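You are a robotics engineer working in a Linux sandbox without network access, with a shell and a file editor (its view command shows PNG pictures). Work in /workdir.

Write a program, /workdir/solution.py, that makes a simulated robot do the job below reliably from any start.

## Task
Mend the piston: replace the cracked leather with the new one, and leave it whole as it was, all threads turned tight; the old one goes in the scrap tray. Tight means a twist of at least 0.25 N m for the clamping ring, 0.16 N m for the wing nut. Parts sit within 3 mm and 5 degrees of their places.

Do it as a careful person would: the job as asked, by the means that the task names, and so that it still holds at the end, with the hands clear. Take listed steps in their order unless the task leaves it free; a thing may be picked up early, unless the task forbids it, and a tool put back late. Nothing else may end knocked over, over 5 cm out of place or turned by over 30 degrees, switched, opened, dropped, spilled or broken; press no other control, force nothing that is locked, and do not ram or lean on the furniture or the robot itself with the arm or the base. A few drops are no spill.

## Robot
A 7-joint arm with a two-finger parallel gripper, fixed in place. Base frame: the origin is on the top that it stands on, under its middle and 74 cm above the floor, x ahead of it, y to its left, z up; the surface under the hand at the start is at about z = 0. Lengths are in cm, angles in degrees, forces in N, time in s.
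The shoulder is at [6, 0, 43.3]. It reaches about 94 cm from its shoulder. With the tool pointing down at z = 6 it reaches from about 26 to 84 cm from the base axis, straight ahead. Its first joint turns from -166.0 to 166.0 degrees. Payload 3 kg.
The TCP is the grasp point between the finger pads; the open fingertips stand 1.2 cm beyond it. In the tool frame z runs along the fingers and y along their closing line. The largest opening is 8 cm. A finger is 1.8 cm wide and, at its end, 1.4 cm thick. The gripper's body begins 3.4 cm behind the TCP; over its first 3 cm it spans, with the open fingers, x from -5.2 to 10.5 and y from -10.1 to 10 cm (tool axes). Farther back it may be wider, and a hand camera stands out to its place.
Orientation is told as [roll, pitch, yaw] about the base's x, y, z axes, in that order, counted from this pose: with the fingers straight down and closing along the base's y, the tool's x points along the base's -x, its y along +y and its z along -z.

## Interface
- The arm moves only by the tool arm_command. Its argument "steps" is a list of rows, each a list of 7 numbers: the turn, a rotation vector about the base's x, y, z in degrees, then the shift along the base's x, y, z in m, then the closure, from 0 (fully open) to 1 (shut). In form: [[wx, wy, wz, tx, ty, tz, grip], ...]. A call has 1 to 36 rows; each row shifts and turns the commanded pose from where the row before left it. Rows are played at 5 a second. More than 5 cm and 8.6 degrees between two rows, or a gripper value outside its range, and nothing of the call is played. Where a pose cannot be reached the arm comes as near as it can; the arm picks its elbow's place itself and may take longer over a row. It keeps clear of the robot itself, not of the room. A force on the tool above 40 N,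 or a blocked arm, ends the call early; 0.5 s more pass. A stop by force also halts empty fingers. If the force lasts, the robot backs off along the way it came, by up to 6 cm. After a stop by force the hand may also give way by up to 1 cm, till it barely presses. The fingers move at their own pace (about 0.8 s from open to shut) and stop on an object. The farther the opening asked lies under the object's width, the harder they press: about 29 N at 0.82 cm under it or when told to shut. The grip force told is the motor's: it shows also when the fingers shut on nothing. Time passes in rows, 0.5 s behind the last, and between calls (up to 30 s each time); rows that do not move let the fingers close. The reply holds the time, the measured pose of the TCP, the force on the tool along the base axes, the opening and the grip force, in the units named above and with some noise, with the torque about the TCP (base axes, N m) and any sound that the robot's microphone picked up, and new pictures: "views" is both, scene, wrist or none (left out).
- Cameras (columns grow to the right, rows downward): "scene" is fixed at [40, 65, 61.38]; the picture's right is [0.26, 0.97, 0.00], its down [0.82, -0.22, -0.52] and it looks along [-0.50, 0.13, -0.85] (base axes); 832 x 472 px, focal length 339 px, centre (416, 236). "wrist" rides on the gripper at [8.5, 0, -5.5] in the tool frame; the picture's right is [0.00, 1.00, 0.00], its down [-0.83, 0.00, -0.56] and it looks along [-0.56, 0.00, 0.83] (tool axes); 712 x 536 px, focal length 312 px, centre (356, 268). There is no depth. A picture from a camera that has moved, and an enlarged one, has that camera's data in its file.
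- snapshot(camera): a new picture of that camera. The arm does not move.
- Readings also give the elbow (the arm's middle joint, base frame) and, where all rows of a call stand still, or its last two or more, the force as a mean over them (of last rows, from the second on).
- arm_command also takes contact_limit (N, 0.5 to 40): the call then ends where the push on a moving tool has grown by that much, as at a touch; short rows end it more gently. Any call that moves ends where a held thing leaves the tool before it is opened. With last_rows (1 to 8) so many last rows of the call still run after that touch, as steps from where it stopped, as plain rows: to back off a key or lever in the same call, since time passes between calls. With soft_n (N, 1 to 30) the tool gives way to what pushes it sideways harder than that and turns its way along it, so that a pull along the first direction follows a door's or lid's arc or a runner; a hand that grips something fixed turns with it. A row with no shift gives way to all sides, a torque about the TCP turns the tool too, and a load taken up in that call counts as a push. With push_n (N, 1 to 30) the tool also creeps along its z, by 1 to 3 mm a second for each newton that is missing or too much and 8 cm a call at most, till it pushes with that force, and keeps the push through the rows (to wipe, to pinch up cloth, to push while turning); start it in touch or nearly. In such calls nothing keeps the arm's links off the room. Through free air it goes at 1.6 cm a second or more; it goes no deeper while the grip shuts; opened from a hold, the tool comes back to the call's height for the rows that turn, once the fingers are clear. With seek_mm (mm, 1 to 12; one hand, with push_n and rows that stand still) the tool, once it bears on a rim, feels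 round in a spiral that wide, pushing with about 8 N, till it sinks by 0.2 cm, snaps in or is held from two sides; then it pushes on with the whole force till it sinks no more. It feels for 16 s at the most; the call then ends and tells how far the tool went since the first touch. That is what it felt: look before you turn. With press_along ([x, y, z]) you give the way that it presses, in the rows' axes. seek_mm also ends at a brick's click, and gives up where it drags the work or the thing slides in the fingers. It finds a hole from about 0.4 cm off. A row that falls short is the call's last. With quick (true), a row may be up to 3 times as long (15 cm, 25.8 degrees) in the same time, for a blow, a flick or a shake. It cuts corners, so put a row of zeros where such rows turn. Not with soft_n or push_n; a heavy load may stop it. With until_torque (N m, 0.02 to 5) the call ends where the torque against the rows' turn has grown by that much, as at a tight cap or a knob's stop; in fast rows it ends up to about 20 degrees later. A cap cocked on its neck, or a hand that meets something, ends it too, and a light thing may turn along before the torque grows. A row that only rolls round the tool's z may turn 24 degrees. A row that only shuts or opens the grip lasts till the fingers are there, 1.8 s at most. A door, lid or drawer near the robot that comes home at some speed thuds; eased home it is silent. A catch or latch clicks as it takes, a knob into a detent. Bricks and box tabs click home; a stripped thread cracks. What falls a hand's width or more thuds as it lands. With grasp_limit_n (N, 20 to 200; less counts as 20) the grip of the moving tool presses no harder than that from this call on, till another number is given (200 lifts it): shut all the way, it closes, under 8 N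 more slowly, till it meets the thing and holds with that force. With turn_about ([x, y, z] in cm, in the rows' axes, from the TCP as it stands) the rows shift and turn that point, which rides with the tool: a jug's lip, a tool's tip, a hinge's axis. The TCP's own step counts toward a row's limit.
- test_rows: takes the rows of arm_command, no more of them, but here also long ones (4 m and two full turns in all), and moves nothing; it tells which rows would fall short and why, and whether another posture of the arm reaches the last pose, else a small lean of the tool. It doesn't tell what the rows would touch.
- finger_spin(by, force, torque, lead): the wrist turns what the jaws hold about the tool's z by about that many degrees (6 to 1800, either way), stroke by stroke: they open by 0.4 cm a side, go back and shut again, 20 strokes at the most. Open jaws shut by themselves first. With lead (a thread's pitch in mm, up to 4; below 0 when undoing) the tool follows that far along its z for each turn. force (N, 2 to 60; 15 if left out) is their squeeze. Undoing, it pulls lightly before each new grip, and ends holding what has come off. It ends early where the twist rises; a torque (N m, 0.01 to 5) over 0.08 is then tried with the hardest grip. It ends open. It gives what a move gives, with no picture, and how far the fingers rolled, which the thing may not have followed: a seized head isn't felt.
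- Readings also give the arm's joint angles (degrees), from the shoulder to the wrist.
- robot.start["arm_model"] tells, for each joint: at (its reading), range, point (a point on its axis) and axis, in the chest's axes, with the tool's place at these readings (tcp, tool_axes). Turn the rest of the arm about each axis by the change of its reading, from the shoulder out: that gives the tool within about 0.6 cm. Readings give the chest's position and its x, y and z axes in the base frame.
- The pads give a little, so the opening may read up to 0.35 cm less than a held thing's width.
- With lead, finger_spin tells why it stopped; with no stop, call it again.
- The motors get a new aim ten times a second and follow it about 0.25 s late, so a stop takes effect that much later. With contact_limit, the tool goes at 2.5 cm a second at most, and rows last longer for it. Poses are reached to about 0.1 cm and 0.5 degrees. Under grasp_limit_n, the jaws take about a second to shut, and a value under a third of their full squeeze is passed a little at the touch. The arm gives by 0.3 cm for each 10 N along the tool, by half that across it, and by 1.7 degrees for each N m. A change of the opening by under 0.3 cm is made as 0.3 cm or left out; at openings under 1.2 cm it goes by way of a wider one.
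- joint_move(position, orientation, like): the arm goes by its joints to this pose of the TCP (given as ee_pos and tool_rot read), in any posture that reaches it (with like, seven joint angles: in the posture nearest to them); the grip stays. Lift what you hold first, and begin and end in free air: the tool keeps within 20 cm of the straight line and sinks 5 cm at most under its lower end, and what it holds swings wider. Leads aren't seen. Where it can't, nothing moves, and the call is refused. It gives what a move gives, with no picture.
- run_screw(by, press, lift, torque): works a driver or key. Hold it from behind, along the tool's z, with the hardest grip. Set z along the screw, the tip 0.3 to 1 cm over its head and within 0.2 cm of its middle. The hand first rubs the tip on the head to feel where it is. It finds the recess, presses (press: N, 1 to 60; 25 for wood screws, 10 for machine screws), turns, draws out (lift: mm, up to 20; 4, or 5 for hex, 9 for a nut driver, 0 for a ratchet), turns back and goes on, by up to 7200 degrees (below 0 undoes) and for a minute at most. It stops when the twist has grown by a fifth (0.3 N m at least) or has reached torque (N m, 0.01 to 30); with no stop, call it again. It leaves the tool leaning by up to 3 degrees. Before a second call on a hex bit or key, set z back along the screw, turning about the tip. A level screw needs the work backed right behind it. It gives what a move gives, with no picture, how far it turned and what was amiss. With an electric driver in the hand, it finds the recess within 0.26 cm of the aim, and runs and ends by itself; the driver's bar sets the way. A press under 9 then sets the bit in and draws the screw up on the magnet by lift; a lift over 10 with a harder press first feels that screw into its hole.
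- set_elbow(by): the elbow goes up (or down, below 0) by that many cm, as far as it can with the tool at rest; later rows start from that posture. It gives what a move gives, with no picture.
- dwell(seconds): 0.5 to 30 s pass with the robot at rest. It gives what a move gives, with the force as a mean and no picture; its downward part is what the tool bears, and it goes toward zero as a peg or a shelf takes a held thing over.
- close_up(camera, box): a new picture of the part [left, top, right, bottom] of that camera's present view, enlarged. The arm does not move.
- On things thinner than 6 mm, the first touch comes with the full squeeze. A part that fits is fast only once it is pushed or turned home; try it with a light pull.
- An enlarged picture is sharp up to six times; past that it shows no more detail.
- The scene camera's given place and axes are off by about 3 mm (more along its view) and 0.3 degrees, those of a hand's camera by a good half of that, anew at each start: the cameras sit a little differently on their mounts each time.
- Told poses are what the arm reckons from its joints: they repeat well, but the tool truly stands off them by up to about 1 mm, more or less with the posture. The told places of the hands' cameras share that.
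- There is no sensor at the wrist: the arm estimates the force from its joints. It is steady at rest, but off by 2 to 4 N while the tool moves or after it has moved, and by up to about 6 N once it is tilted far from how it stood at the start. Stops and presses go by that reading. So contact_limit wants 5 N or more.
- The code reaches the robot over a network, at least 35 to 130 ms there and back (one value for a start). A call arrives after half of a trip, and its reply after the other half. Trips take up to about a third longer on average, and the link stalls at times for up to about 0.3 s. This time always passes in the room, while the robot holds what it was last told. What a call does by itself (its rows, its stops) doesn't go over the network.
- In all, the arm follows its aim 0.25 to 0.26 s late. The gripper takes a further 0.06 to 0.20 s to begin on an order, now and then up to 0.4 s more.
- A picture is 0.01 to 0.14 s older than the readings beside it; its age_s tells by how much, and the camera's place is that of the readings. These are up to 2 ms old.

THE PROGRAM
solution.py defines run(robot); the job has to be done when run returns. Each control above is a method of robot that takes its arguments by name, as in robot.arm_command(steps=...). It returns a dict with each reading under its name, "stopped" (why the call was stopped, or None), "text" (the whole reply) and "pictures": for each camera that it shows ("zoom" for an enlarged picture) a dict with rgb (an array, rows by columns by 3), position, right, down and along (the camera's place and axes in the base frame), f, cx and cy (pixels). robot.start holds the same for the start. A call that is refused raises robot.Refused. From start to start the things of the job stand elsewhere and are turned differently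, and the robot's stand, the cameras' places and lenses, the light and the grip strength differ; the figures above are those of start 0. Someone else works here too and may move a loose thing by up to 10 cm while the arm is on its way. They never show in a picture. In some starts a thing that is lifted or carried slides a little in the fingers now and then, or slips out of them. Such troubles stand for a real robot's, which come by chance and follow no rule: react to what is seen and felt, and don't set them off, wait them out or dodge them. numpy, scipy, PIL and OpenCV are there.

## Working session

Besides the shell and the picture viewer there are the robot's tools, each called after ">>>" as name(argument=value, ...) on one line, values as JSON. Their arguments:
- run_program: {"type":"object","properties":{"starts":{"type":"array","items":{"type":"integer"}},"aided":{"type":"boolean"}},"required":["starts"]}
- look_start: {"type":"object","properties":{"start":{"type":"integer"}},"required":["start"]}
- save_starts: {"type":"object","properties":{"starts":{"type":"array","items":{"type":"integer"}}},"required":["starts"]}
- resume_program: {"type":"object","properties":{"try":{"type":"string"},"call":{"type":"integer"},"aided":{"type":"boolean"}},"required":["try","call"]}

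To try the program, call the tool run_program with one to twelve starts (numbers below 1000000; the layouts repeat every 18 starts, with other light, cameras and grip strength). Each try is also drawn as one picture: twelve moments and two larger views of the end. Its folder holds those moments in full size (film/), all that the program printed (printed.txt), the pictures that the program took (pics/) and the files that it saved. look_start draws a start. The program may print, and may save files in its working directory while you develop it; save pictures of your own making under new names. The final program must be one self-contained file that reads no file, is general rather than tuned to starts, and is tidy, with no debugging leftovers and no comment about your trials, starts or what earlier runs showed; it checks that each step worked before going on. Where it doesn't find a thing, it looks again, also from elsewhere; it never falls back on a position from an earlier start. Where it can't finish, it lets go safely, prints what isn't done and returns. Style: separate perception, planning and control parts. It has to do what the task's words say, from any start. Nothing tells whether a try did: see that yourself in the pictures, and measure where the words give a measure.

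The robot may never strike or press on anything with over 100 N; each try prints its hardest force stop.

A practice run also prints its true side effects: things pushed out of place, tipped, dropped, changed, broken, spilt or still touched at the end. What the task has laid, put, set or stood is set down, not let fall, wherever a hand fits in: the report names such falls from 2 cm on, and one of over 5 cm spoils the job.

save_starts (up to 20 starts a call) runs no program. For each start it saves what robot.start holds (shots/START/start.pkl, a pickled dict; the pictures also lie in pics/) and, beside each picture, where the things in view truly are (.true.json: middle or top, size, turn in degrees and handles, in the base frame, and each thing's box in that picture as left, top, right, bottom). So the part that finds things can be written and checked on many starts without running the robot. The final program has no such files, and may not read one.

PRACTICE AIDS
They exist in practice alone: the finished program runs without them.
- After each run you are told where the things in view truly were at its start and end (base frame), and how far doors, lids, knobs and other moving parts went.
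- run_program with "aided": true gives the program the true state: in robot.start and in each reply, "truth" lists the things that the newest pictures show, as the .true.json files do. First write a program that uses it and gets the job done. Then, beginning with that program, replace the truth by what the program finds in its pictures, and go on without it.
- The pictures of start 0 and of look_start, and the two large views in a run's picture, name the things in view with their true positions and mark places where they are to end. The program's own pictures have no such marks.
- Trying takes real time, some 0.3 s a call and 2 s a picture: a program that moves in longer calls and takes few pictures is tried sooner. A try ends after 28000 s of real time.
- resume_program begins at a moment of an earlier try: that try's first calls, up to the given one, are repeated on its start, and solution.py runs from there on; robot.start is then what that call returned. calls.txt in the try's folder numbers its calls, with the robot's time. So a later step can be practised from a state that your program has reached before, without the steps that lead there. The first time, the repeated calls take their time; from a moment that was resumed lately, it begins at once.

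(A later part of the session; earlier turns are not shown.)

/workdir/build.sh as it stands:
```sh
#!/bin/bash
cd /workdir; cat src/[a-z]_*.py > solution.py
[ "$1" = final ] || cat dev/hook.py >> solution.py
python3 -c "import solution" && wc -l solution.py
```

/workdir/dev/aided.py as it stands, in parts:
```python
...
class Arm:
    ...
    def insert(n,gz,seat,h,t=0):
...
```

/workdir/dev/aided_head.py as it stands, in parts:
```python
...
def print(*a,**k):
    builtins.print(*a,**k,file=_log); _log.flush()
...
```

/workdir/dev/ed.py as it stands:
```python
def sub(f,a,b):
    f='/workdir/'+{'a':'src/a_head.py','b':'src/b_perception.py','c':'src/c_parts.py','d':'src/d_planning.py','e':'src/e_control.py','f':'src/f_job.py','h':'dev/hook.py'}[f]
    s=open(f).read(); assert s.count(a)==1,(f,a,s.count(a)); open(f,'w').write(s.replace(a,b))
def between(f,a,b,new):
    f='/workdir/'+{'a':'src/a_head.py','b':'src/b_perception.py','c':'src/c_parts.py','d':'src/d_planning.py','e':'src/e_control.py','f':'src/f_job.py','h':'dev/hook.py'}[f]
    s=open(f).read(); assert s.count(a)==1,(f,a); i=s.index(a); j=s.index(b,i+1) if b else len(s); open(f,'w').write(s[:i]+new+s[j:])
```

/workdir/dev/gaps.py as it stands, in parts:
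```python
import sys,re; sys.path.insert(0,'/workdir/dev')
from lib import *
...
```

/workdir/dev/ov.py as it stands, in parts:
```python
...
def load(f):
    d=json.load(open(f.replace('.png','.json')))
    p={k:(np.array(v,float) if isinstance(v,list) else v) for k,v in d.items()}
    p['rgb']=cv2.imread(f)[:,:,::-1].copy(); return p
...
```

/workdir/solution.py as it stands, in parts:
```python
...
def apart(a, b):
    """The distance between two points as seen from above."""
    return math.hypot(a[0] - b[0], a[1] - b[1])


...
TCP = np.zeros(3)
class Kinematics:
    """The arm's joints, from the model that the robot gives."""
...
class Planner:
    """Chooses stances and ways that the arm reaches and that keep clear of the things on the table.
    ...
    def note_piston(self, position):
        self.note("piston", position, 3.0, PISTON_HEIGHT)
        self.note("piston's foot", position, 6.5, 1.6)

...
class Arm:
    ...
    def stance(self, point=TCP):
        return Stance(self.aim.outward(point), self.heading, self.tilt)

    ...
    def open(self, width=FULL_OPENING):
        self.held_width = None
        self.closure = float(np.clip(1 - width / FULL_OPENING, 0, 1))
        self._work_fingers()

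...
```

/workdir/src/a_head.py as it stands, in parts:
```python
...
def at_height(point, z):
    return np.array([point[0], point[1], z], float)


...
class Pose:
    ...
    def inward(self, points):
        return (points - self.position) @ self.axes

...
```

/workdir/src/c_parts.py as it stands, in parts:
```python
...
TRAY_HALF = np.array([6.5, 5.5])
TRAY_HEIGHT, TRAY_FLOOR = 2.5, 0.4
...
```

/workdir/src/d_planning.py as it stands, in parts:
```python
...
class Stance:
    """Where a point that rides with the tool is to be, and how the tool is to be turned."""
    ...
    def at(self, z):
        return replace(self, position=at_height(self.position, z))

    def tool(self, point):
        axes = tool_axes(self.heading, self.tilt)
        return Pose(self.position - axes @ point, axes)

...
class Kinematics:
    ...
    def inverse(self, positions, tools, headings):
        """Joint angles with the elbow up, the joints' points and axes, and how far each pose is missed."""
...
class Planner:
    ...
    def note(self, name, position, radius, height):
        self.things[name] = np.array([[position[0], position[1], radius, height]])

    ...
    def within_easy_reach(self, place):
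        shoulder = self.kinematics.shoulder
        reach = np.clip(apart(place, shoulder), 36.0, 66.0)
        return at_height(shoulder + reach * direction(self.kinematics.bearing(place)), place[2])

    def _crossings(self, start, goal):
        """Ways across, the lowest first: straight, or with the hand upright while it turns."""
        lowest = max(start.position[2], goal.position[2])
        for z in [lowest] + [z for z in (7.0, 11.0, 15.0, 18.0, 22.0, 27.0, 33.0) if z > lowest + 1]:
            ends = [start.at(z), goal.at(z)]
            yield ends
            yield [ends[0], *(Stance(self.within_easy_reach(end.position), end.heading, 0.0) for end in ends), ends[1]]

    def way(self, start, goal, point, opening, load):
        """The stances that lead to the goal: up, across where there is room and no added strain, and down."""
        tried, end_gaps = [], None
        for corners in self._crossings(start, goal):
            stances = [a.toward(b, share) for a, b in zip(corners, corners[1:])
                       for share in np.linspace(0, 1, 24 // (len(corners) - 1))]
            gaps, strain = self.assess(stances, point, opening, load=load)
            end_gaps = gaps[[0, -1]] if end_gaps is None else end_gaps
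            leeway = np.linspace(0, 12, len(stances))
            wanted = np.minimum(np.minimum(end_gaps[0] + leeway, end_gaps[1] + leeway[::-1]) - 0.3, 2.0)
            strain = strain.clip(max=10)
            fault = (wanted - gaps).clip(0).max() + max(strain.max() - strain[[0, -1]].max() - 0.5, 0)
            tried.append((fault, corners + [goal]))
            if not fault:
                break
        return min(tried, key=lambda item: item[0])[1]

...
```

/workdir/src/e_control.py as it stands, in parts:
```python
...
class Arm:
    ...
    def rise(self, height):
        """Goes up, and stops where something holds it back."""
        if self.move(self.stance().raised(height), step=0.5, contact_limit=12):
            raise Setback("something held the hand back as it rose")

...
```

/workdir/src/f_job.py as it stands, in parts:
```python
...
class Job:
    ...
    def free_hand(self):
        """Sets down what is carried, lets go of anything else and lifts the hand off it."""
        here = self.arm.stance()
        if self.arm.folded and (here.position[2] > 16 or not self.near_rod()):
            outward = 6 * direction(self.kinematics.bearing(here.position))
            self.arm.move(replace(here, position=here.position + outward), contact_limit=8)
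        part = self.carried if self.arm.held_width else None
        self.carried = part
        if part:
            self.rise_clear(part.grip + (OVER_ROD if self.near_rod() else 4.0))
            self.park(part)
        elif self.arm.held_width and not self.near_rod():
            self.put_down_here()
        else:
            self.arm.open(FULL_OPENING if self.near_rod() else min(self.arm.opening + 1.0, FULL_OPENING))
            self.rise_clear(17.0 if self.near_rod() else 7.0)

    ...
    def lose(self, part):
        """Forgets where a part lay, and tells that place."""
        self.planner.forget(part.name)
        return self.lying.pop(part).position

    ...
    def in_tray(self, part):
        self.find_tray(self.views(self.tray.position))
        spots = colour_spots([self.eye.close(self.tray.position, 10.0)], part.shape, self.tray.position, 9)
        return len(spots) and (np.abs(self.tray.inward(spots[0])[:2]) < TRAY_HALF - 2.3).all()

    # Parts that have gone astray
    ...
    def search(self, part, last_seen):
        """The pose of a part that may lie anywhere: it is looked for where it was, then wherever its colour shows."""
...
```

```bash
cd /workdir; cp -r src data/src_038; cat > /tmp/e.py <<'EOF'
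import sys; sys.path.insert(0,'/workdir/dev')
from ed import *
between('d','    def _crossings(self, start, goal):','    def way(self',
'''    def _crossings(self, start, goal):
        """Ways across, the lowest first: straight, or with the hand upright while it turns.

        Last come ways that slant up and down, for ends that the arm cannot rise far above.
        """
        lowest = max(start.position[2], goal.position[2])
        heights = [lowest] + [z for z in (7.0, 11.0, 15.0, 18.0, 22.0, 27.0, 33.0) if z > lowest + 1]
        for climb, z in itertools.product((math.inf, 3.0), heights):
            ends = [end.at(min(z, end.position[2] + climb)) for end in (start, goal)]
            upright = [Stance(self.within_easy_reach(at_height(end.position, z)), end.heading, 0.0) for end in ends]
            yield ends
            yield [ends[0], *upright, ends[1]]

''')
sub('d','''            strain = strain.clip(max=10)
            fault = (wanted - gaps).clip(0).max() + max(strain.max() - strain[[0, -1]].max() - 0.5, 0)
''','''            out_of_reach, strain = np.isinf(strain).any(), strain.clip(max=10)
            fault = (wanted - gaps).clip(0).max() + max(strain.max() - strain[[0, -1]].max() - 0.5, 0) + out_of_reach
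''')
sub('f','''        self.carried = part
        self.lose(part)
        self.arm.rise(3.5)
''','''        self.carried = part
        self.arm.rise(3.5)
        self.lose(part)
''')
sub('f','''        return len(spots) and (np.abs(self.tray.inward(spots[0])[:2]) < TRAY_HALF - 2.3).all()
''','''        inside = len(spots) and (np.abs(self.tray.inward(spots[0])[:2]) < TRAY_HALF - 2.3).all()
        if inside:
            self.note(part, Pose.upright(at_height(spots[0], TRAY_FLOOR)))
        return inside
''')
EOF
cat dev/ed.py; python3 /tmp/e.py; grep -n -A22 "def _crossings" src/d_planning.py | head -50; awk 'length>120' src/*.py; cat dev/stress3.py
```

```text
def sub(f,a,b):
    f='/workdir/'+{'a':'src/a_head.py','b':'src/b_perception.py','c':'src/c_parts.py','d':'src/d_planning.py','e':'src/e_control.py','f':'src/f_job.py','h':'dev/hook.py'}[f]
    s=open(f).read(); assert s.count(a)==1,(f,a,s.count(a)); open(f,'w').write(s.replace(a,b))
def between(f,a,b,new):
    f='/workdir/'+{'a':'src/a_head.py','b':'src/b_perception.py','c':'src/c_parts.py','d':'src/d_planning.py','e':'src/e_control.py','f':'src/f_job.py','h':'dev/hook.py'}[f]
    s=open(f).read(); assert s.count(a)==1,(f,a); i=s.index(a); j=s.index(b,i+1) if b else len(s); open(f,'w').write(s[:i]+new+s[j:])
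242:    def _crossings(self, start, goal):
243-        """Ways across, the lowest first: straight, or with the hand upright while it turns.
244-
245-        Last come ways that slant up and down, for ends that the arm cannot rise far above.
246-        """
247-        lowest = max(start.position[2], goal.position[2])
248-        heights = [lowest] + [z for z in (7.0, 11.0, 15.0, 18.0, 22.0, 27.0, 33.0) if z > lowest + 1]
249-        for climb, z in itertools.product((math.inf, 3.0), heights):
250-            ends = [end.at(min(z, end.position[2] + climb)) for end in (start, goal)]
251-            upright = [Stance(self.within_easy_reach(at_height(end.position, z)), end.heading, 0.0) for end in ends]
252-            yield ends
253-            yield [ends[0], *upright, ends[1]]
254-
255-    def way(self, start, goal, point, opening, load):
256-        """The stances that lead to the goal: up, across where there is room and no added strain, and down."""
257-        tried, end_gaps = [], None
258-        for corners in self._crossings(start, goal):
259-            stances = [a.toward(b, share) for a, b in zip(corners, corners[1:])
260-                       for share in np.linspace(0, 1, 24 // (len(corners) - 1))]
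261-            gaps, strain = self.assess(stances, point, opening, load=load)
262-            end_gaps = gaps[[0, -1]] if end_gaps is None else end_gaps
263-            leeway = np.linspace(0, 12, len(stances))
264-            wanted = np.minimum(np.minimum(end_gaps[0] + leeway, end_gaps[1] + leeway[::-1]) - 0.3, 2.0)

# ---- stress experiment: the whole job, with parts let go of in mid-air as if they had slipped
_trav=Job.travel
def _travel(s,goal,point=TCP):
    if 'rng' not in _S and s.eye.mount.any():
        _S['rng']=rng=np.random.default_rng(int(abs(s.eye.mount[3])*1e6))
        names=[p.name for p in (WEIGHT,RUBBER,RING,OLD_LEATHER,NEW_LEATHER)]
        _S['todo']={n:int(rng.integers(0,2)) for n in [NUT.name,*rng.choice(names,2,replace=False)]}
    part=s.carried; todo=_S.get('todo',{})
    if part and part.name in todo and s.arm.held_width:
        if todo[part.name]>0 and 'leather' not in part.name: todo[part.name]-=1; return _trav(s,goal,point)
        del todo[part.name]; rng=_S['rng']; here=s.arm.stance(point)
        way=s.planner.way(here,goal,point,s.arm.opening,part.shape.radius)
        z=max(w.position[2] for w in way); s.arm.move_freely(here.at(z),point)
        mid=here.at(z).toward(goal.at(z),rng.uniform(0.2,0.8))
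        if part is NUT: mid=replace(mid,tilt=rng.uniform(15,45),heading=s.lean_heading,position=mid.position+2*UP)
        _trav(s,mid,point); s.arm.open(min(s.arm.opening+1.2,8)); s.robot.dwell(seconds=2); s.arm.grip(99,0); s.view(s.piston.position)
        t=_T[part.name]; print('drop',part.name,_r(np.array(t['centre'])-s.piston.position,1),'t',t['tilt'],'call',_S['call']); _p('DROP',part.name,t)
        raise Slipped('let go')
    _trav(s,goal,point)
Job.travel=_travel
_ji2=Job.__init__
def _ji3(s,robot): _ji2(s,robot); s.robot=robot
Job.__init__=_ji3
```

```bash
cd /workdir; ./build.sh final; ls shots | head -3; cat > /tmp/t.py <<'EOF'
import sys,pickle,time,glob; sys.path.insert(0,'/workdir')
from solution import *
st=pickle.load(open(sorted(glob.glob('/workdir/shots/*/start.pkl'))[0],'rb'))
k=Kinematics(st); p=Planner(k); p.note_piston(np.array([47,18,0.]))
a=Stance(np.array([56.9,0.6,38.]),0.5,20.); b=Stance(np.array([81.2,23.9,16.5]),78.,0.)
for s,g in ((a,b),(b,a),(Stance(np.array([80,20,4.]),20.,0.),a),(Stance(np.array([30,0,4.]),20.,0.),a)):
    t=time.time(); w=p.way(s,g,TCP,8,0); print(round(time.time()-t,2),[(np.round(x.position,1).tolist(),x.heading,x.tilt) for x in w])
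EOF
python3 /tmp/t.py
```

```text
1706 solution.py
0
1
10
0.02 [([56.9, 0.6, 38.0], 0.5, 20.0), ([81.2, 23.9, 38.0], 78.0, 0.0), ([81.2, 23.9, 16.5], 78.0, 0.0)]
0.01 [([81.2, 23.9, 38.0], 78.0, 0.0), ([56.9, 0.6, 38.0], 0.5, 20.0), ([56.9, 0.6, 38.0], 0.5, 20.0)]
0.01 [([80.0, 20.0, 38.0], 20.0, 0.0), ([56.9, 0.6, 38.0], 0.5, 20.0), ([56.9, 0.6, 38.0], 0.5, 20.0)]
0.01 [([30.0, 0.0, 38.0], 20.0, 0.0), ([56.9, 0.6, 38.0], 0.5, 20.0), ([56.9, 0.6, 38.0], 0.5, 20.0)]
```

```bash
cd /workdir; cat >> /tmp/t.py <<'EOF'
print()
for x in (81.2,82,83,85):
    s=Stance(np.array([x,23.9*x/81.2,38.]),78.,0.); t=s.tool(TCP)
    ang,_,_,m=k.inverse(t.position[None],t.axes[None],[78.]); print(x,ang.round(),m.round(2))
    print([(np.round(x.position,1).tolist(),x.heading,x.tilt) for x in p.way(a,s.at(16.5),TCP,8,0)])
    print([(np.round(x.position,1).tolist(),x.heading,x.tilt) for x in p.way(s.at(16.5),a,TCP,8,0)])
EOF
python3 /tmp/t.py | tail -13; grep -n "^460\|^459" -A0 runs/038_start67/calls.txt | cut -c1-400; sed -n 460,461p runs/038_start67/calls.txt | cut -c1-600
```

```text
81.2 [[ 18.  59.   0.  34.  -0.  87. -60.]] [0.]
[([56.9, 0.6, 38.0], 0.5, 20.0), ([81.2, 23.9, 38.0], 78.0, 0.0), ([81.2, 23.9, 16.5], 78.0, 0.0)]
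[([81.2, 23.9, 38.0], 78.0, 0.0), ([56.9, 0.6, 38.0], 0.5, 20.0), ([56.9, 0.6, 38.0], 0.5, 20.0)]
82 [[ 18.  63.   0.  27.  -0.  89. -60.]] [0.53]
[([56.9, 0.6, 38.0], 0.5, 20.0), ([82.0, 24.1, 19.5], 78.0, 0.0), ([82.0, 24.1, 16.5], 78.0, 0.0)]
[([82.0, 24.1, 19.5], 78.0, 0.0), ([56.9, 0.6, 38.0], 0.5, 20.0), ([56.9, 0.6, 38.0], 0.5, 20.0)]
83 [[ 18.  67.   0.  20.  -0.  91. -60.]] [1.39]
[([56.9, 0.6, 38.0], 0.5, 20.0), ([83.0, 24.4, 38.0], 78.0, 0.0), ([83.0, 24.4, 16.5], 78.0, 0.0)]
[([83.0, 24.4, 38.0], 78.0, 0.0), ([56.9, 0.6, 38.0], 0.5, 20.0), ([56.9, 0.6, 38.0], 0.5, 20.0)]
85 [[ 18.  68.   0.  20.  -0.  90. -60.]] [3.05]
[([56.9, 0.6, 38.0], 0.5, 20.0), ([85.0, 25.0, 38.0], 78.0, 0.0), ([85.0, 25.0, 16.5], 78.0, 0.0)]
[([85.0, 25.0, 38.0], 78.0, 0.0), ([56.9, 0.6, 38.0], 0.5, 20.0), ([56.9, 0.6, 38.0], 0.5, 20.0)]
459:459 862.5 s snapshot
460:460 866.4 s arm_command
460 866.4 s arm_command
461 867.2 s arm_command
```

```bash
cd /workdir; python3 - <<'EOF'
import re,glob,pickle
for r in sorted(glob.glob('runs/038*')+glob.glob('runs/03[0-6]*')):
    try: L=open(r+'/log.txt').read().split('\n')
    except: continue
    v=[(int(m.group(1).split(',')[3]),l.split()[1]) for l in L for m in [re.search(r' J \[([^\]]*)\]',l)] if m]
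    if v and min(v)[0]<48: print(r,min(v))
st=pickle.load(open('shots/0/start.pkl','rb')); print(st['arm_model']['range'])
EOF
```

```text
runs/030_start2 (39, 'grip<close_on<pick_up')
runs/031_start2 (42, 'grip<close_on<pick_up')
runs/035_start12 (43, 'lower<lay_in_tray<scrap')
runs/035_start15 (44, 'lower<lay_in_tray<scrap')
runs/035_start4 (44, 'lower<lay_in_tray<scrap')
runs/035_start6 (47, 'move_freely<travel<_travel')
runs/036_start15 (44, 'grip<close_on<pick_up')
runs/036_start2 (41, 'grip<close_on<pick_up')
runs/036_start7 (42, 'lower<lay_in_tray<scrap')
runs/038_start66 (45, 'lower<lay_in_tray<scrap')
runs/038_start67 (27, 'move_freely<travel<look_closely')
runs/038_start69 (44, 'lower<lay_in_tray<scrap')
runs/038_start72 (46, 'lower<lay_in_tray<scrap')
runs/038_start74 (45, 'grip<close_on<pick_up')
[[-164.0, 164.0], [-99.0, 99.0], [-164.0, 164.0], [6.0, 174.0], [-164.0, 164.0], [-33.0, 179.0], [-209.0, 119.0]]
```

```bash
cd /workdir; cp data/src_038/d_planning.py src/d_planning.py; cat > /tmp/e.py <<'EOF'
import sys; sys.path.insert(0,'/workdir/dev')
from ed import *
between('d','    def _crossings(self, start, goal):','    def way(self',
'''    def _lifted(self, stance, z):
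        """The stance at that height, or lower where the outstretched arm does not rise so high."""
        outstretched = apart(stance.position, self.kinematics.shoulder) > 70
        return stance.at(min(z, max(stance.position[2], 23.0)) if outstretched else z)

    def _crossings(self, start, goal):
        """Ways across, the lowest first: straight, or with the hand upright while it turns."""
        lowest = max(start.position[2], goal.position[2])
        for z in [lowest] + [z for z in (7.0, 11.0, 15.0, 18.0, 22.0, 27.0, 33.0) if z > lowest + 1]:
            ends = [self._lifted(start, z), self._lifted(goal, z)]
            upright = [Stance(self.within_easy_reach(at_height(end.position, z)), end.heading, 0.0) for end in ends]
            yield ends
            yield [ends[0], *upright, ends[1]]

''')
EOF
python3 /tmp/e.py; ./build.sh final; python3 /tmp/t.py; awk 'length>120' solution.py; cat src/[a-z]_*.py dev/hook.py dev/stress3.py > solution.py
```

```text
1707 solution.py
0.01 [([56.9, 0.6, 38.0], 0.5, 20.0), ([81.2, 23.9, 23.0], 78.0, 0.0), ([81.2, 23.9, 16.5], 78.0, 0.0)]
0.01 [([81.2, 23.9, 23.0], 78.0, 0.0), ([56.9, 0.6, 38.0], 0.5, 20.0), ([56.9, 0.6, 38.0], 0.5, 20.0)]
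0.01 [([80.0, 20.0, 23.0], 20.0, 0.0), ([56.9, 0.6, 38.0], 0.5, 20.0), ([56.9, 0.6, 38.0], 0.5, 20.0)]
0.01 [([30.0, 0.0, 38.0], 20.0, 0.0), ([56.9, 0.6, 38.0], 0.5, 20.0), ([56.9, 0.6, 38.0], 0.5, 20.0)]

81.2 [[ 18.  59.   0.  34.  -0.  87. -60.]] [0.]
[([56.9, 0.6, 38.0], 0.5, 20.0), ([81.2, 23.9, 23.0], 78.0, 0.0), ([81.2, 23.9, 16.5], 78.0, 0.0)]
[([81.2, 23.9, 23.0], 78.0, 0.0), ([56.9, 0.6, 38.0], 0.5, 20.0), ([56.9, 0.6, 38.0], 0.5, 20.0)]
82 [[ 18.  63.   0.  27.  -0.  89. -60.]] [0.53]
[([56.9, 0.6, 38.0], 0.5, 20.0), ([82.0, 24.1, 23.0], 78.0, 0.0), ([82.0, 24.1, 16.5], 78.0, 0.0)]
[([82.0, 24.1, 23.0], 78.0, 0.0), ([56.9, 0.6, 38.0], 0.5, 20.0), ([56.9, 0.6, 38.0], 0.5, 20.0)]
83 [[ 18.  67.   0.  20.  -0.  91. -60.]] [1.39]
[([56.9, 0.6, 38.0], 0.5, 20.0), ([83.0, 24.4, 23.0], 78.0, 0.0), ([83.0, 24.4, 16.5], 78.0, 0.0)]
[([83.0, 24.4, 23.0], 78.0, 0.0), ([56.9, 0.6, 38.0], 0.5, 20.0), ([56.9, 0.6, 38.0], 0.5, 20.0)]
85 [[ 18.  68.   0.  20.  -0.  90. -60.]] [3.05]
[([56.9, 0.6, 38.0], 0.5, 20.0), ([85.0, 25.0, 23.0], 78.0, 0.0), ([85.0, 25.0, 16.5], 78.0, 0.0)]
[([85.0, 25.0, 23.0], 78.0, 0.0), ([56.9, 0.6, 38.0], 0.5, 20.0), ([56.9, 0.6, 38.0], 0.5, 20.0)]
```

>>> run_program(starts=[4,67,12,15,75,76,77,78], aided=true)

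```text
start 4: the program ran to its end; ended at 1278 s after 704 calls; force stops 0; side effects: none; picture: runs/039_start4/film.png
truly, at the start (base frame, cm): new leather middle [60.6, 22.4, 0.9], turned 67.0 degrees; valve rubber middle [52.0, 8.0, 9.4], turned 0.0 degrees; valve weight middle [52.0, 8.0, 10.4], turned 0.0 degrees; clamping ring middle [52.0, 8.0, 7.8], turned 0.0 degrees; wing nut middle [52.0, 8.0, 13.0], turned 0.0 degrees; cracked leather middle [52.0, 8.0, 6.9], turned 0.0 degrees; pist scrap top [78.5, 9.1, 0.4], turned 95.0 degrees; parts rest middle [25.0, 5.0, 1.1], turned 0.0 degrees
truly, at the end (base frame, cm): new leather middle [51.9, 8.0, 6.9], turned 86.0 degrees; valve rubber middle [52.0, 7.9, 9.4], turned 0.0 degrees; valve weight middle [52.0, 8.0, 10.4], turned 0.0 degrees; clamping ring middle [52.0, 8.0, 7.8], turned -172.0 degrees; wing nut middle [52.0, 8.0, 13.0], turned 180.0 degrees; cracked leather middle [78.5, 8.9, 1.3], turned 89.0 degrees; pist scrap top [78.5, 9.1, 0.4], turned 95.0 degrees; scrap tray middle [78.5, 9.1, 1.3], turned 95.0 degrees; parts rest middle [25.0, 5.0, 1.1], turned 0.0 degrees
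drop wing nut [-0.1, -18.3, 1.0] t 122 call 103
setback 103 let go
drop cracked leather [11.6, 6.8, 1.0] t 0 call 316
setback 316 let go
drop clamping ring [-1.3, -21.0, 1.5] t 0 call 411
setback 411 let go
The piston has its new leather, and the cracked one is in the scrap tray.

start 67: the program ran to its end; ended at 1506 s after 793 calls; force stops 1, the hardest at 40 N; side effects: none; picture: runs/039_start67/film.png
truly, at the start (base frame, cm): new leather middle [63.1, 26.7, 0.9], turned -83.0 degrees; valve rubber middle [47.0, 18.0, 9.4], turned 0.0 degrees; valve weight middle [47.0, 18.0, 10.4], turned 0.0 degrees; clamping ring middle [47.0, 18.0, 7.8], turned 0.0 degrees; wing nut middle [47.0, 18.0, 13.0], turned 0.0 degrees; cracked leather middle [47.0, 18.0, 6.9], turned 0.0 degrees; pist scrap top [82.2, 26.1, 0.4], turned -34.0 degrees; parts rest middle [20.0, 15.0, 1.1], turned 0.0 degrees; leaflet middle [20.2, 38.4, 13.3], turned 12.0 degrees
truly, at the end (base frame, cm): new leather middle [47.0, 17.9, 6.9], turned 174.0 degrees; valve rubber middle [47.0, 18.0, 9.4], turned 7.0 degrees; valve weight middle [47.0, 18.0, 10.4], turned 0.0 degrees; clamping ring middle [47.0, 18.0, 7.8], turned 79.0 degrees; wing nut middle [47.0, 18.0, 13.0], turned 180.0 degrees; cracked leather middle [82.3, 26.2, 1.3], turned -120.0 degrees; pist scrap top [82.3, 26.1, 0.4], turned -34.0 degrees; leaflet middle [20.2, 38.4, 13.3], turned 12.0 degrees; parts rest middle [20.0, 15.0, 1.1], turned 0.0 degrees
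drop cracked leather [10.9, 2.0, 0.9] t 0 call 257
setback 257 let go
drop new leather [9.3, 3.2, 0.9] t 180 call 330
setback 330 let go
setback 369 the arm was held up: stopped in row 19: the arm was blocked; the commanded pose is now the measured one
setback 546 the fingers did not get hold of the valve rubber
drop wing nut [-1.0, -5.6, 1.2] t 180 call 609
setback 609 let go
The piston has its new leather, and the cracked one is in the scrap tray.

start 12: the program ran to its end; ended at 1313 s after 721 calls; force stops 0; side effects: none; picture: runs/039_start12/film.png
truly, at the start (base frame, cm): new leather middle [68.4, 8.8, 0.9], turned -3.0 degrees; valve rubber middle [57.0, 13.0, 9.4], turned 0.0 degrees; valve weight middle [57.0, 13.0, 10.4], turned 0.0 degrees; clamping ring middle [57.0, 13.0, 7.8], turned 0.0 degrees; wing nut middle [57.0, 13.0, 13.0], turned 0.0 degrees; cracked leather middle [57.0, 13.0, 6.9], turned 0.0 degrees; pist scrap top [89.9, 12.9, 0.4], turned 16.0 degrees; parts rest middle [30.0, 10.0, 1.1], turned 0.0 degrees; leaflet middle [27.5, 37.7, 13.3], turned 17.0 degrees
truly, at the end (base frame, cm): new leather middle [57.0, 13.0, 6.9], turned 31.0 degrees; valve rubber middle [57.0, 13.0, 9.4], turned -37.0 degrees; valve weight middle [57.0, 13.0, 10.4], turned 0.0 degrees; clamping ring middle [57.0, 13.0, 7.8], turned 79.0 degrees; wing nut middle [57.0, 13.0, 13.0], turned 0.0 degrees; cracked leather middle [87.9, 12.4, 1.3], turned 180.0 degrees; pist scrap top [90.0, 12.9, 0.4], turned 16.0 degrees; parts rest middle [30.0, 9.9, 1.1], turned 0.0 degrees; scrap tray middle [90.0, 12.9, 1.3], turned 16.0 degrees; leaflet middle [27.1, 38.3, 13.3], turned 16.0 degrees
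drop cracked leather [16.2, 2.2, 0.9] t 0 call 254
setback 254 let go
drop valve rubber [8.6, 18.3, 0.3] t 180 call 452
setback 452 let go
drop wing nut [-20.0, -10.0, 1.2] t 180 call 560
setback 560 let go
The piston has its new leather, and the cracked one is in the scrap tray.

start 15: the program ran to its end; ended at 1522 s after 806 calls; force stops 0; side effects: none; picture: runs/039_start15/film.png
truly, at the start (base frame, cm): new leather middle [75.0, 23.6, 0.9], turned 84.0 degrees; valve rubber middle [57.0, 28.0, 9.4], turned 0.0 degrees; valve weight middle [57.0, 28.0, 10.4], turned 0.0 degrees; clamping ring middle [57.0, 28.0, 7.8], turned 0.0 degrees; wing nut middle [57.0, 28.0, 13.0], turned 0.0 degrees; cracked leather middle [57.0, 28.0, 6.9], turned 0.0 degrees; pist scrap top [89.7, 16.9, 0.4], turned -5.0 degrees; leaflet middle [39.3, 52.5, 13.3], turned 16.0 degrees; parts rest middle [30.0, 25.0, 1.1], turned 0.0 degrees
truly, at the end (base frame, cm): new leather middle [57.1, 28.0, 6.9], turned 133.0 degrees; valve rubber middle [57.1, 27.9, 9.4], turned 8.0 degrees; valve weight middle [57.0, 27.9, 10.4], turned 1.0 degrees; clamping ring middle [57.0, 28.0, 7.8], turned -142.0 degrees; wing nut middle [57.0, 28.0, 13.0], turned 0.0 degrees; cracked leather middle [87.5, 17.1, 1.3], turned -172.0 degrees; pist scrap top [89.9, 17.0, 0.4], turned -5.0 degrees; leaflet middle [39.3, 52.5, 13.3], turned 16.0 degrees; parts rest middle [29.9, 25.0, 1.1], turned 0.0 degrees
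drop clamping ring [-5.7, -27.3, 1.5] t 180 call 242
setback 242 let go
drop new leather [25.2, 5.0, 1.0] t 180 call 402
setback 402 let go
drop wing nut [-14.6, -12.2, 1.0] t 122 call 646
setback 646 let go
The piston has its new leather, and the cracked one is in the scrap tray.

start 75: the program ran to its end; ended at 883 s after 494 calls; force stops 0; side effects: none; picture: runs/039_start75/film.png
truly, at the start (base frame, cm): new leather middle [55.6, 25.4, 0.9], turned -133.0 degrees; valve rubber middle [47.0, 23.0, 9.4], turned 0.0 degrees; valve weight middle [47.0, 23.0, 10.4], turned 0.0 degrees; clamping ring middle [47.0, 23.0, 7.8], turned 0.0 degrees; wing nut middle [47.0, 23.0, 13.0], turned 0.0 degrees; cracked leather middle [47.0, 23.0, 6.9], turned 0.0 degrees; pist scrap top [85.3, 24.5, 0.4], turned -14.0 degrees
truly, at the end (base frame, cm): new leather middle [93.4, 34.3, 0.9], turned 11.0 degrees; valve rubber middle [54.6, 2.1, 0.3], turned 14.0 degrees; valve weight middle [45.6, 6.6, 0.8], turned -5.0 degrees; clamping ring middle [66.6, 18.5, 1.4], turned 20.0 degrees; wing nut middle [59.0, 11.0, 1.2], turned 179.0 degrees; cracked leather middle [84.0, 25.0, 1.3], turned -156.0 degrees; pist scrap top [85.3, 24.4, 0.4], turned -14.0 degrees; leaflet middle [27.6, 48.3, 13.3], turned -4.0 degrees
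setback 112 the part slipped from the fingers
drop cracked leather [16.6, 1.4, 1.0] t 0 call 273
setback 273 let go
drop new leather [46.4, 11.3, 1.0] t 0 call 346
setback 346 let go
setback 376 the hand cannot get at the new leather
setback 403 the hand cannot get at the new leather
setback 435 the hand cannot get at the new leather
setback 461 the hand cannot get at the new leather
setback 493 the hand cannot get at the new leather
Stopped because the hand cannot get at the new leather. Not done: fit the new leather; fit the clamping ring; fit the valve rubber; fit the valve weight; fit the wing nut; clear the hand.

start 76: the program ran to its end; ended at 1350 s after 723 calls; force stops 0; side effects: none; picture: runs/039_start76/film.png
truly, at the start (base frame, cm): new leather middle [60.6, 22.4, 0.9], turned 67.0 degrees; valve rubber middle [52.0, 8.0, 9.4], turned 0.0 degrees; valve weight middle [52.0, 8.0, 10.4], turned 0.0 degrees; clamping ring middle [52.0, 8.0, 7.8], turned 0.0 degrees; wing nut middle [52.0, 8.0, 13.0], turned 0.0 degrees; cracked leather middle [52.0, 8.0, 6.9], turned 0.0 degrees; pist scrap top [78.5, 9.1, 0.4], turned 95.0 degrees
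truly, at the end (base frame, cm): new leather middle [52.0, 8.0, 6.9], turned 14.0 degrees; valve rubber middle [52.0, 8.0, 9.4], turned 152.0 degrees; valve weight middle [52.0, 8.0, 10.4], turned 0.0 degrees; clamping ring middle [52.0, 8.0, 7.8], turned -1.0 degrees; wing nut middle [56.9, 0.1, 0.9], turned 94.0 degrees; cracked leather middle [78.6, 9.0, 1.3], turned 163.0 degrees; pist scrap top [78.5, 9.1, 0.4], turned 95.0 degrees; scrap tray middle [78.5, 9.1, 1.3], turned 95.0 degrees; parts rest middle [25.0, 5.0, 1.1], turned 0.0 degrees
drop cracked leather [11.8, 3.8, 0.8] t 0 call 247
setback 247 let go
drop valve rubber [5.5, -6.1, 0.7] t 168 call 451
setback 451 let go
setback 549 the part slipped from the fingers
setback 560 the part slipped from the fingers
setback 610 the fingers did not get hold of the wing nut
setback 650 the hand met something on its way to the wing nut
setback 687 the fingers did not get hold of the wing nut
setback 721 the hand met something on its way to the wing nut
Stopped because the hand met something on its way to the wing nut. Not done: fit the wing nut; clear the hand.

start 77: the program ran to its end; ended at 1490 s after 827 calls; force stops 0; side effects: none; picture: runs/039_start77/film.png
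truly, at the start (base frame, cm): new leather middle [66.3, 19.7, 0.9], turned -71.0 degrees; valve rubber middle [52.0, 23.0, 9.4], turned 0.0 degrees; valve weight middle [52.0, 23.0, 10.4], turned 0.0 degrees; clamping ring middle [52.0, 23.0, 7.8], turned 0.0 degrees; wing nut middle [52.0, 23.0, 13.0], turned 0.0 degrees; cracked leather middle [52.0, 23.0, 6.9], turned 0.0 degrees; pist scrap top [86.0, 20.5, 0.4], turned 1.0 degrees; leaflet middle [37.6, 45.7, 13.3], turned -8.0 degrees; parts rest middle [25.0, 20.0, 1.1], turned 0.0 degrees
truly, at the end (base frame, cm): new leather middle [52.0, 22.9, 6.9], turned 124.0 degrees; valve rubber middle [52.0, 23.0, 9.4], turned 0.0 degrees; valve weight middle [52.1, 23.0, 10.4], turned 0.0 degrees; clamping ring middle [52.0, 23.0, 7.8], turned 81.0 degrees; wing nut middle [45.1, 9.3, 0.9], turned 179.0 degrees; cracked leather middle [84.9, 20.7, 1.3], turned 143.0 degrees; pist scrap top [86.0, 20.5, 0.4], turned 1.0 degrees; leaflet middle [37.6, 45.7, 13.3], turned -8.0 degrees
drop new leather [12.4, -1.6, 0.9] t 180 call 281
setback 281 let go
drop valve weight [5.9, -11.5, 0.8] t 0 call 503
setback 503 let go
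setback 564 the part slipped from the fingers
setback 627 the part slipped from the fingers
setback 676 the wing nut is never where it was seen
setback 725 the wing nut is never where it was seen
setback 774 the wing nut is never where it was seen
setback 826 the wing nut is never where it was seen
Stopped because the wing nut is never where it was seen. Not done: fit the wing nut; clear the hand.

start 78: the program ran to its end; ended at 1424 s after 785 calls; force stops 0; side effects: none; picture: runs/039_start78/film.png
truly, at the start (base frame, cm): new leather middle [57.4, 8.9, 0.9], turned 98.0 degrees; valve rubber middle [37.0, 23.0, 9.4], turned 0.0 degrees; valve weight middle [37.0, 23.0, 10.4], turned 0.0 degrees; clamping ring middle [37.0, 23.0, 7.8], turned 0.0 degrees; wing nut middle [37.0, 23.0, 13.0], turned 0.0 degrees; cracked leather middle [37.0, 23.0, 6.9], turned 0.0 degrees; pist scrap top [60.8, 24.3, 0.4], turned -33.0 degrees
truly, at the end (base frame, cm): new leather middle [37.0, 23.0, 6.9], turned -152.0 degrees; valve rubber middle [37.0, 23.0, 9.4], turned -74.0 degrees; valve weight middle [37.0, 23.0, 10.4], turned 1.0 degrees; clamping ring middle [37.0, 23.0, 7.8], turned 169.0 degrees; wing nut middle [37.0, 23.0, 13.0], turned -1.0 degrees; cracked leather middle [60.7, 24.3, 1.3], turned -6.0 degrees; pist scrap top [60.8, 24.3, 0.4], turned -33.0 degrees; scrap tray middle [60.8, 24.3, 1.3], turned -33.0 degrees; parts rest middle [10.0, 20.0, 1.1], turned 0.0 degrees
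drop new leather [7.2, -6.8, 2.2] t 36 call 288
setback 288 let go
drop clamping ring [8.7, -5.7, 1.4] t 0 call 376
setback 376 let go
setback 528 something held the hand back as it rose
drop wing nut [-2.0, 7.7, 0.9] t 122 call 607
setback 607 let go
The piston has its new leather, and the cracked one is in the scrap tray.
```

```bash
cd /workdir; for s in 76 77; do echo == $s; grep -E "STEP|SETBACK|SEE|ELBOW|MOVED|DROP" runs/039_start$s/log.txt | sed -n '/STEP fit wing/,$p' | cut -c1-190 | grep -v on_rod | head -60; done
```

```text
== 76
STEP fit wing nut
  SEE locate wing nut q 0.80 at [56.67, -8.54, 0.0] yaw 1 lean 0.0 err [0.17, -0.04, -0.0] true tilt 0 yaw -179.0 pic 544 0.1s
  !!SETBACK the part slipped from the fingers [56.5, -8.3, 1.2] yaw -179.0 tilt 0
STEP fit wing nut
  SEE locate wing nut q 0.80 at [56.64, -8.25, 0.0] yaw 0 lean 0.0 err [0.14, 0.05, 0.0] true tilt 0 yaw -179.0 pic 554 0.1s
  !!SETBACK the part slipped from the fingers [55.6, 1.7, 0.9] yaw -161.0 tilt 116
STEP fit wing nut
  SEE locate_astray wing nut q 0.40 at [55.97, 2.45, 3.14] yaw 95 lean 113.0 err [0.47, -0.45, 1.77] true tilt 122 yaw -161.0 pic 587 9.4s
  SEE locate_astray wing nut q 0.39 at [47.58, 7.83, 3.02] yaw -48 lean 113.0 err [-8.76, 6.85, 1.65] true tilt 122 yaw -161.0 pic 595 9.8s
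  SEE locate_astray wing nut q 0.35 at [55.71, 8.93, 3.13] yaw 121 lean 113.0 err [0.67, 6.18, 1.76] true tilt 122 yaw -161.0 pic 603 9.8s
  !!SETBACK the fingers did not get hold of the wing nut [56.4, 1.0, 0.9] yaw 150.0 tilt 122
STEP fit wing nut
  SEE locate_astray wing nut q 0.67 at [55.99, 0.14, 1.45] yaw 150 lean 122.0 err [0.11, 0.02, -0.08] true tilt 122 yaw 150.0 pic 640 9.8s
  ELBOW ool_rot: [0.1, 19.8, 9.9] | contact_force: [2.1, 2.0, 1.2] | moment: [-0.06, 0.12, 0.14] | gripper_width: 7.98 | grasp_force: 0.1 | joint angles: [7.7, 1.2, 2.2, 122.1, 0.1, 76.4, 0.
  !!SETBACK the hand met something on its way to the wing nut [56.4, 1.0, 0.9] yaw 150.0 tilt 122
STEP fit wing nut
  SEE locate_astray wing nut q 0.73 at [56.02, 0.14, 1.52] yaw 150 lean 122.0 err [0.13, 0.02, -0.02] true tilt 122 yaw 150.0 pic 679 9.6s
  !!SETBACK the fingers did not get hold of the wing nut [56.8, 0.2, 0.9] yaw 94.0 tilt 114
STEP fit wing nut
  SEE locate_astray wing nut q 0.63 at [56.02, 0.12, 1.53] yaw 94 lean 122.0 err [0.13, 0.09, -0.01] true tilt 122 yaw 94.0 pic 716 9.7s
  !!SETBACK the hand met something on its way to the wing nut [56.9, 0.1, 0.9] yaw 94.0 tilt 122
== 77
STEP fit wing nut
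  SEE locate wing nut q 0.78 at [47.48, 6.55, 0.0] yaw 0 lean 0.0 err [-0.02, 0.05, 0.0] true tilt 0 yaw -180.0 pic 558 0.1s
  !!SETBACK the part slipped from the fingers [47.4, 2.2, 0.9] yaw 180.0 tilt 122
STEP fit wing nut
  SEE locate_astray wing nut q 0.67 at [47.39, 3.21, 1.53] yaw -0 lean 122.0 err [-0.02, -0.01, -0.01] true tilt 122 yaw 180.0 pic 592 10.6s
  !!MOVED wing nut [46.1  4.4  2.7] -> [45.7  5.4  1.2] tilt 0
  SEE locate_astray wing nut q 0.80 at [45.67, 5.44, 0.06] yaw -165 lean 0.0 err [-0.03, 0.04, 0.06] true tilt 0 yaw -165.0 pic 614 10.0s
  ELBOW : [-0.1, 20.2, 26.5] | contact_force: [-1.8, 0.6, 0.5] | moment: [0.02, -0.23, -0.08] | gripper_width: 7.96 | grasp_force: 0.0 | joint angles: [27.4, 9.1, -0.8, 111.9, 0.1, 79.1, 0.0
  SEE locate wing nut q 0.78 at [45.72, 5.42, 0.0] yaw 15 lean 0.0 err [0.02, 0.02, -0.0] true tilt 0 yaw -165.0 pic 622 0.1s
  !!SETBACK the part slipped from the fingers [45.1, 9.3, 0.9] yaw 179.0 tilt 122
STEP fit wing nut
  SEE locate wing nut q 0.33 at [44.89, 7.88, 0.0] yaw 25 lean 0.0 err [-0.21, -1.42, 0.3] true tilt 122 yaw 179.0 pic 632 0.5s
  SEE locate wing nut q 0.53 at [45.88, 9.44, 0.0] yaw 12 lean 0.0 err [0.78, 0.14, 0.3] true tilt 122 yaw 179.0 pic 636 0.8s
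  SEE locate wing nut q 0.64 at [45.07, 9.0, 0.0] yaw 35 lean 0.0 err [-0.03, -0.3, 0.3] true tilt 122 yaw 179.0 pic 640 0.8s
  SEE locate wing nut q 0.50 at [45.58, 8.97, 0.0] yaw 14 lean 0.0 err [0.48, -0.33, 0.3] true tilt 122 yaw 179.0 pic 644 0.1s
  SEE locate wing nut q 0.53 at [45.41, 9.02, 0.0] yaw 5 lean 0.0 err [0.31, -0.28, 0.3] true tilt 122 yaw 179.0 pic 648 0.8s
  SEE locate wing nut q 0.66 at [45.12, 9.07, 0.0] yaw 38 lean 0.0 err [0.02, -0.23, 0.3] true tilt 122 yaw 179.0 pic 652 0.9s
  SEE locate wing nut q 0.50 at [45.54, 8.95, 0.0] yaw 14 lean 0.0 err [0.44, -0.35, 0.3] true tilt 122 yaw 179.0 pic 656 0.1s
  SEE locate wing nut q 0.54 at [45.89, 9.36, 0.0] yaw 27 lean 0.0 err [0.79, 0.06, 0.3] true tilt 122 yaw 179.0 pic 660 0.8s
  SEE locate wing nut q 0.62 at [45.07, 9.23, 0.0] yaw 48 lean 0.0 err [-0.03, -0.07, 0.3] true tilt 122 yaw 179.0 pic 664 0.8s
  SEE locate wing nut q 0.52 at [45.23, 8.56, 0.0] yaw 1 lean 0.0 err [0.13, -0.74, 0.3] true tilt 122 yaw 179.0 pic 668 0.1s
  SEE locate wing nut q 0.55 at [45.89, 9.28, 0.0] yaw 11 lean 0.0 err [0.79, -0.02, 0.3] true tilt 122 yaw 179.0 pic 672 0.8s
  SEE locate wing nut q 0.65 at [45.12, 9.1, 0.0] yaw 36 lean 0.0 err [0.02, -0.2, 0.3] true tilt 122 yaw 179.0 pic 676 0.8s
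  !!SETBACK the wing nut is never where it was seen [45.1, 9.3, 0.9] yaw 179.0 tilt 122
STEP fit wing nut
  SEE locate wing nut q 0.51 at [45.57, 8.95, 0.0] yaw -1 lean 0.0 err [0.47, -0.35, 0.3] true tilt 122 yaw 179.0 pic 681 0.1s
  SEE locate wing nut q 0.54 at [45.84, 9.34, 0.0] yaw 27 lean 0.0 err [0.74, 0.04, 0.3] true tilt 122 yaw 179.0 pic 685 0.9s
  SEE locate wing nut q 0.66 at [45.12, 9.02, 0.0] yaw 36 lean 0.0 err [0.02, -0.28, 0.3] true tilt 122 yaw 179.0 pic 689 0.9s
  SEE locate wing nut q 0.51 at [45.58, 8.97, 0.0] yaw 0 lean 0.0 err [0.48, -0.33, 0.3] true tilt 122 yaw 179.0 pic 693 0.1s
  SEE locate wing nut q 0.53 at [45.52, 9.14, 0.0] yaw -1 lean 0.0 err [0.42, -0.16, 0.3] true tilt 122 yaw 179.0 pic 697 0.8s
  SEE locate wing nut q 0.65 at [45.04, 9.04, 0.0] yaw 36 lean 0.0 err [-0.06, -0.26, 0.3] true tilt 122 yaw 179.0 pic 701 0.9s
  SEE locate wing nut q 0.50 at [45.59, 8.98, 0.0] yaw 2 lean 0.0 err [0.49, -0.32, 0.3] true tilt 122 yaw 179.0 pic 705 0.1s
  SEE locate wing nut q 0.53 at [45.22, 8.98, -0.0] yaw 3 lean 0.0 err [0.12, -0.32, 0.3] true tilt 122 yaw 179.0 pic 709 0.9s
  SEE locate wing nut q 0.67 at [45.11, 9.17, 0.0] yaw 48 lean 0.0 err [0.01, -0.13, 0.3] true tilt 122 yaw 179.0 pic 713 0.8s
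  SEE locate wing nut q 0.53 at [45.6, 8.8, 0.0] yaw 25 lean 0.0 err [0.5, -0.5, 0.3] true tilt 122 yaw 179.0 pic 717 0.1s
  SEE locate wing nut q 0.54 at [45.91, 9.38, 0.0] yaw 13 lean 0.0 err [0.81, 0.08, 0.3] true tilt 122 yaw 179.0 pic 721 0.8s
  SEE locate wing nut q 0.65 at [45.11, 9.05, 0.0] yaw 36 lean 0.0 err [0.01, -0.25, 0.3] true tilt 122 yaw 179.0 pic 725 0.9s
  !!SETBACK the wing nut is never where it was seen [45.1, 9.3, 0.9] yaw 179.0 tilt 122
STEP fit wing nut
  SEE locate wing nut q 0.49 at [45.6, 8.99, 0.0] yaw 3 lean 0.0 err [0.5, -0.31, 0.3] true tilt 122 yaw 179.0 pic 730 0.1s
  SEE locate wing nut q 0.54 at [45.75, 9.34, 0.0] yaw 26 lean 0.0 err [0.65, 0.04, 0.3] true tilt 122 yaw 179.0 pic 734 0.9s
  SEE locate wing nut q 0.65 at [45.09, 9.06, 0.0] yaw 35 lean 0.0 err [-0.01, -0.24, 0.3] true tilt 122 yaw 179.0 pic 738 1.0s
  SEE locate wing nut q 0.49 at [45.59, 8.97, 0.0] yaw -2 lean 0.0 err [0.49, -0.33, 0.3] true tilt 122 yaw 179.0 pic 742 0.1s
  SEE locate wing nut q 0.53 at [45.72, 9.44, 0.0] yaw 26 lean 0.0 err [0.62, 0.14, 0.3] true tilt 122 yaw 179.0 pic 746 0.9s
  SEE locate wing nut q 0.65 at [45.05, 9.04, 0.0] yaw 36 lean 0.0 err [-0.05, -0.26, 0.3] true tilt 122 yaw 179.0 pic 750 1.0s
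  SEE locate wing nut q 0.48 at [45.5, 8.98, 0.0] yaw 168 lean 0.0 err [0.4, -0.32, 0.3] true tilt 122 yaw 179.0 pic 754 0.1s
  SEE locate wing nut q 0.54 at [45.59, 9.04, 0.0] yaw -2 lean 0.0 err [0.49, -0.26, 0.3] true tilt 122 yaw 179.0 pic 758 1.0s
  SEE locate wing nut q 0.65 at [45.06, 9.04, 0.0] yaw 38 lean 0.0 err [-0.04, -0.26, 0.3] true tilt 122 yaw 179.0 pic 762 0.9s
  SEE locate wing nut q 0.50 at [45.45, 8.98, 0.0] yaw 13 lean 0.0 err [0.35, -0.32, 0.3] true tilt 122 yaw 179.0 pic 766 0.1s
  SEE locate wing nut q 0.55 at [45.32, 9.14, 0.0] yaw -0 lean 0.0 err [0.22, -0.16, 0.3] true tilt 122 yaw 179.0 pic 770 0.9s
  SEE locate wing nut q 0.64 at [45.05, 9.28, 0.0] yaw 32 lean 0.0 err [-0.05, -0.02, 0.3] true tilt 122 yaw 179.0 pic 774 1.0s
  !!SETBACK the wing nut is never where it was seen [45.1, 9.3, 0.9] yaw 179.0 tilt 122
  ELBOW t: [0.3, 20.1, 26.8] | contact_force: [-0.5, -1.6, 0.2] | moment: [0.33, -0.13, -0.08] | gripper_width: 8.0 | grasp_force: 0.1 | joint angles: [27.0, 8.9, -0.5, 112.2, 0.3, 79.0, -0.
STEP fit wing nut
  SEE locate wing nut q 0.43 at [45.62, 8.9, 0.0] yaw 0 lean 0.0 err [0.52, -0.4, 0.3] true tilt 122 yaw 179.0 pic 782 0.1s
  SEE locate wing nut q 0.54 at [45.97, 9.31, 0.0] yaw 13 lean 0.0 err [0.87, 0.01, 0.3] true tilt 122 yaw 179.0 pic 786 0.9s
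  SEE locate wing nut q 0.64 at [45.19, 9.02, 0.0] yaw 38 lean 0.0 err [0.09, -0.28, 0.3] true tilt 122 yaw 179.0 pic 790 0.9s
  SEE locate wing nut q 0.52 at [45.54, 8.96, 0.0] yaw 1 lean 0.0 err [0.44, -0.34, 0.3] true tilt 122 yaw 179.0 pic 794 0.1s
  SEE locate wing nut q 0.53 at [45.1, 8.95, 0.0] yaw 1 lean 0.0 err [0.0, -0.35, 0.3] true tilt 122 yaw 179.0 pic 798 0.9s
  SEE locate wing nut q 0.66 at [45.1, 9.04, 0.0] yaw 37 lean 0.0 err [-0.0, -0.26, 0.3] true tilt 122 yaw 179.0 pic 802 1.0s
```

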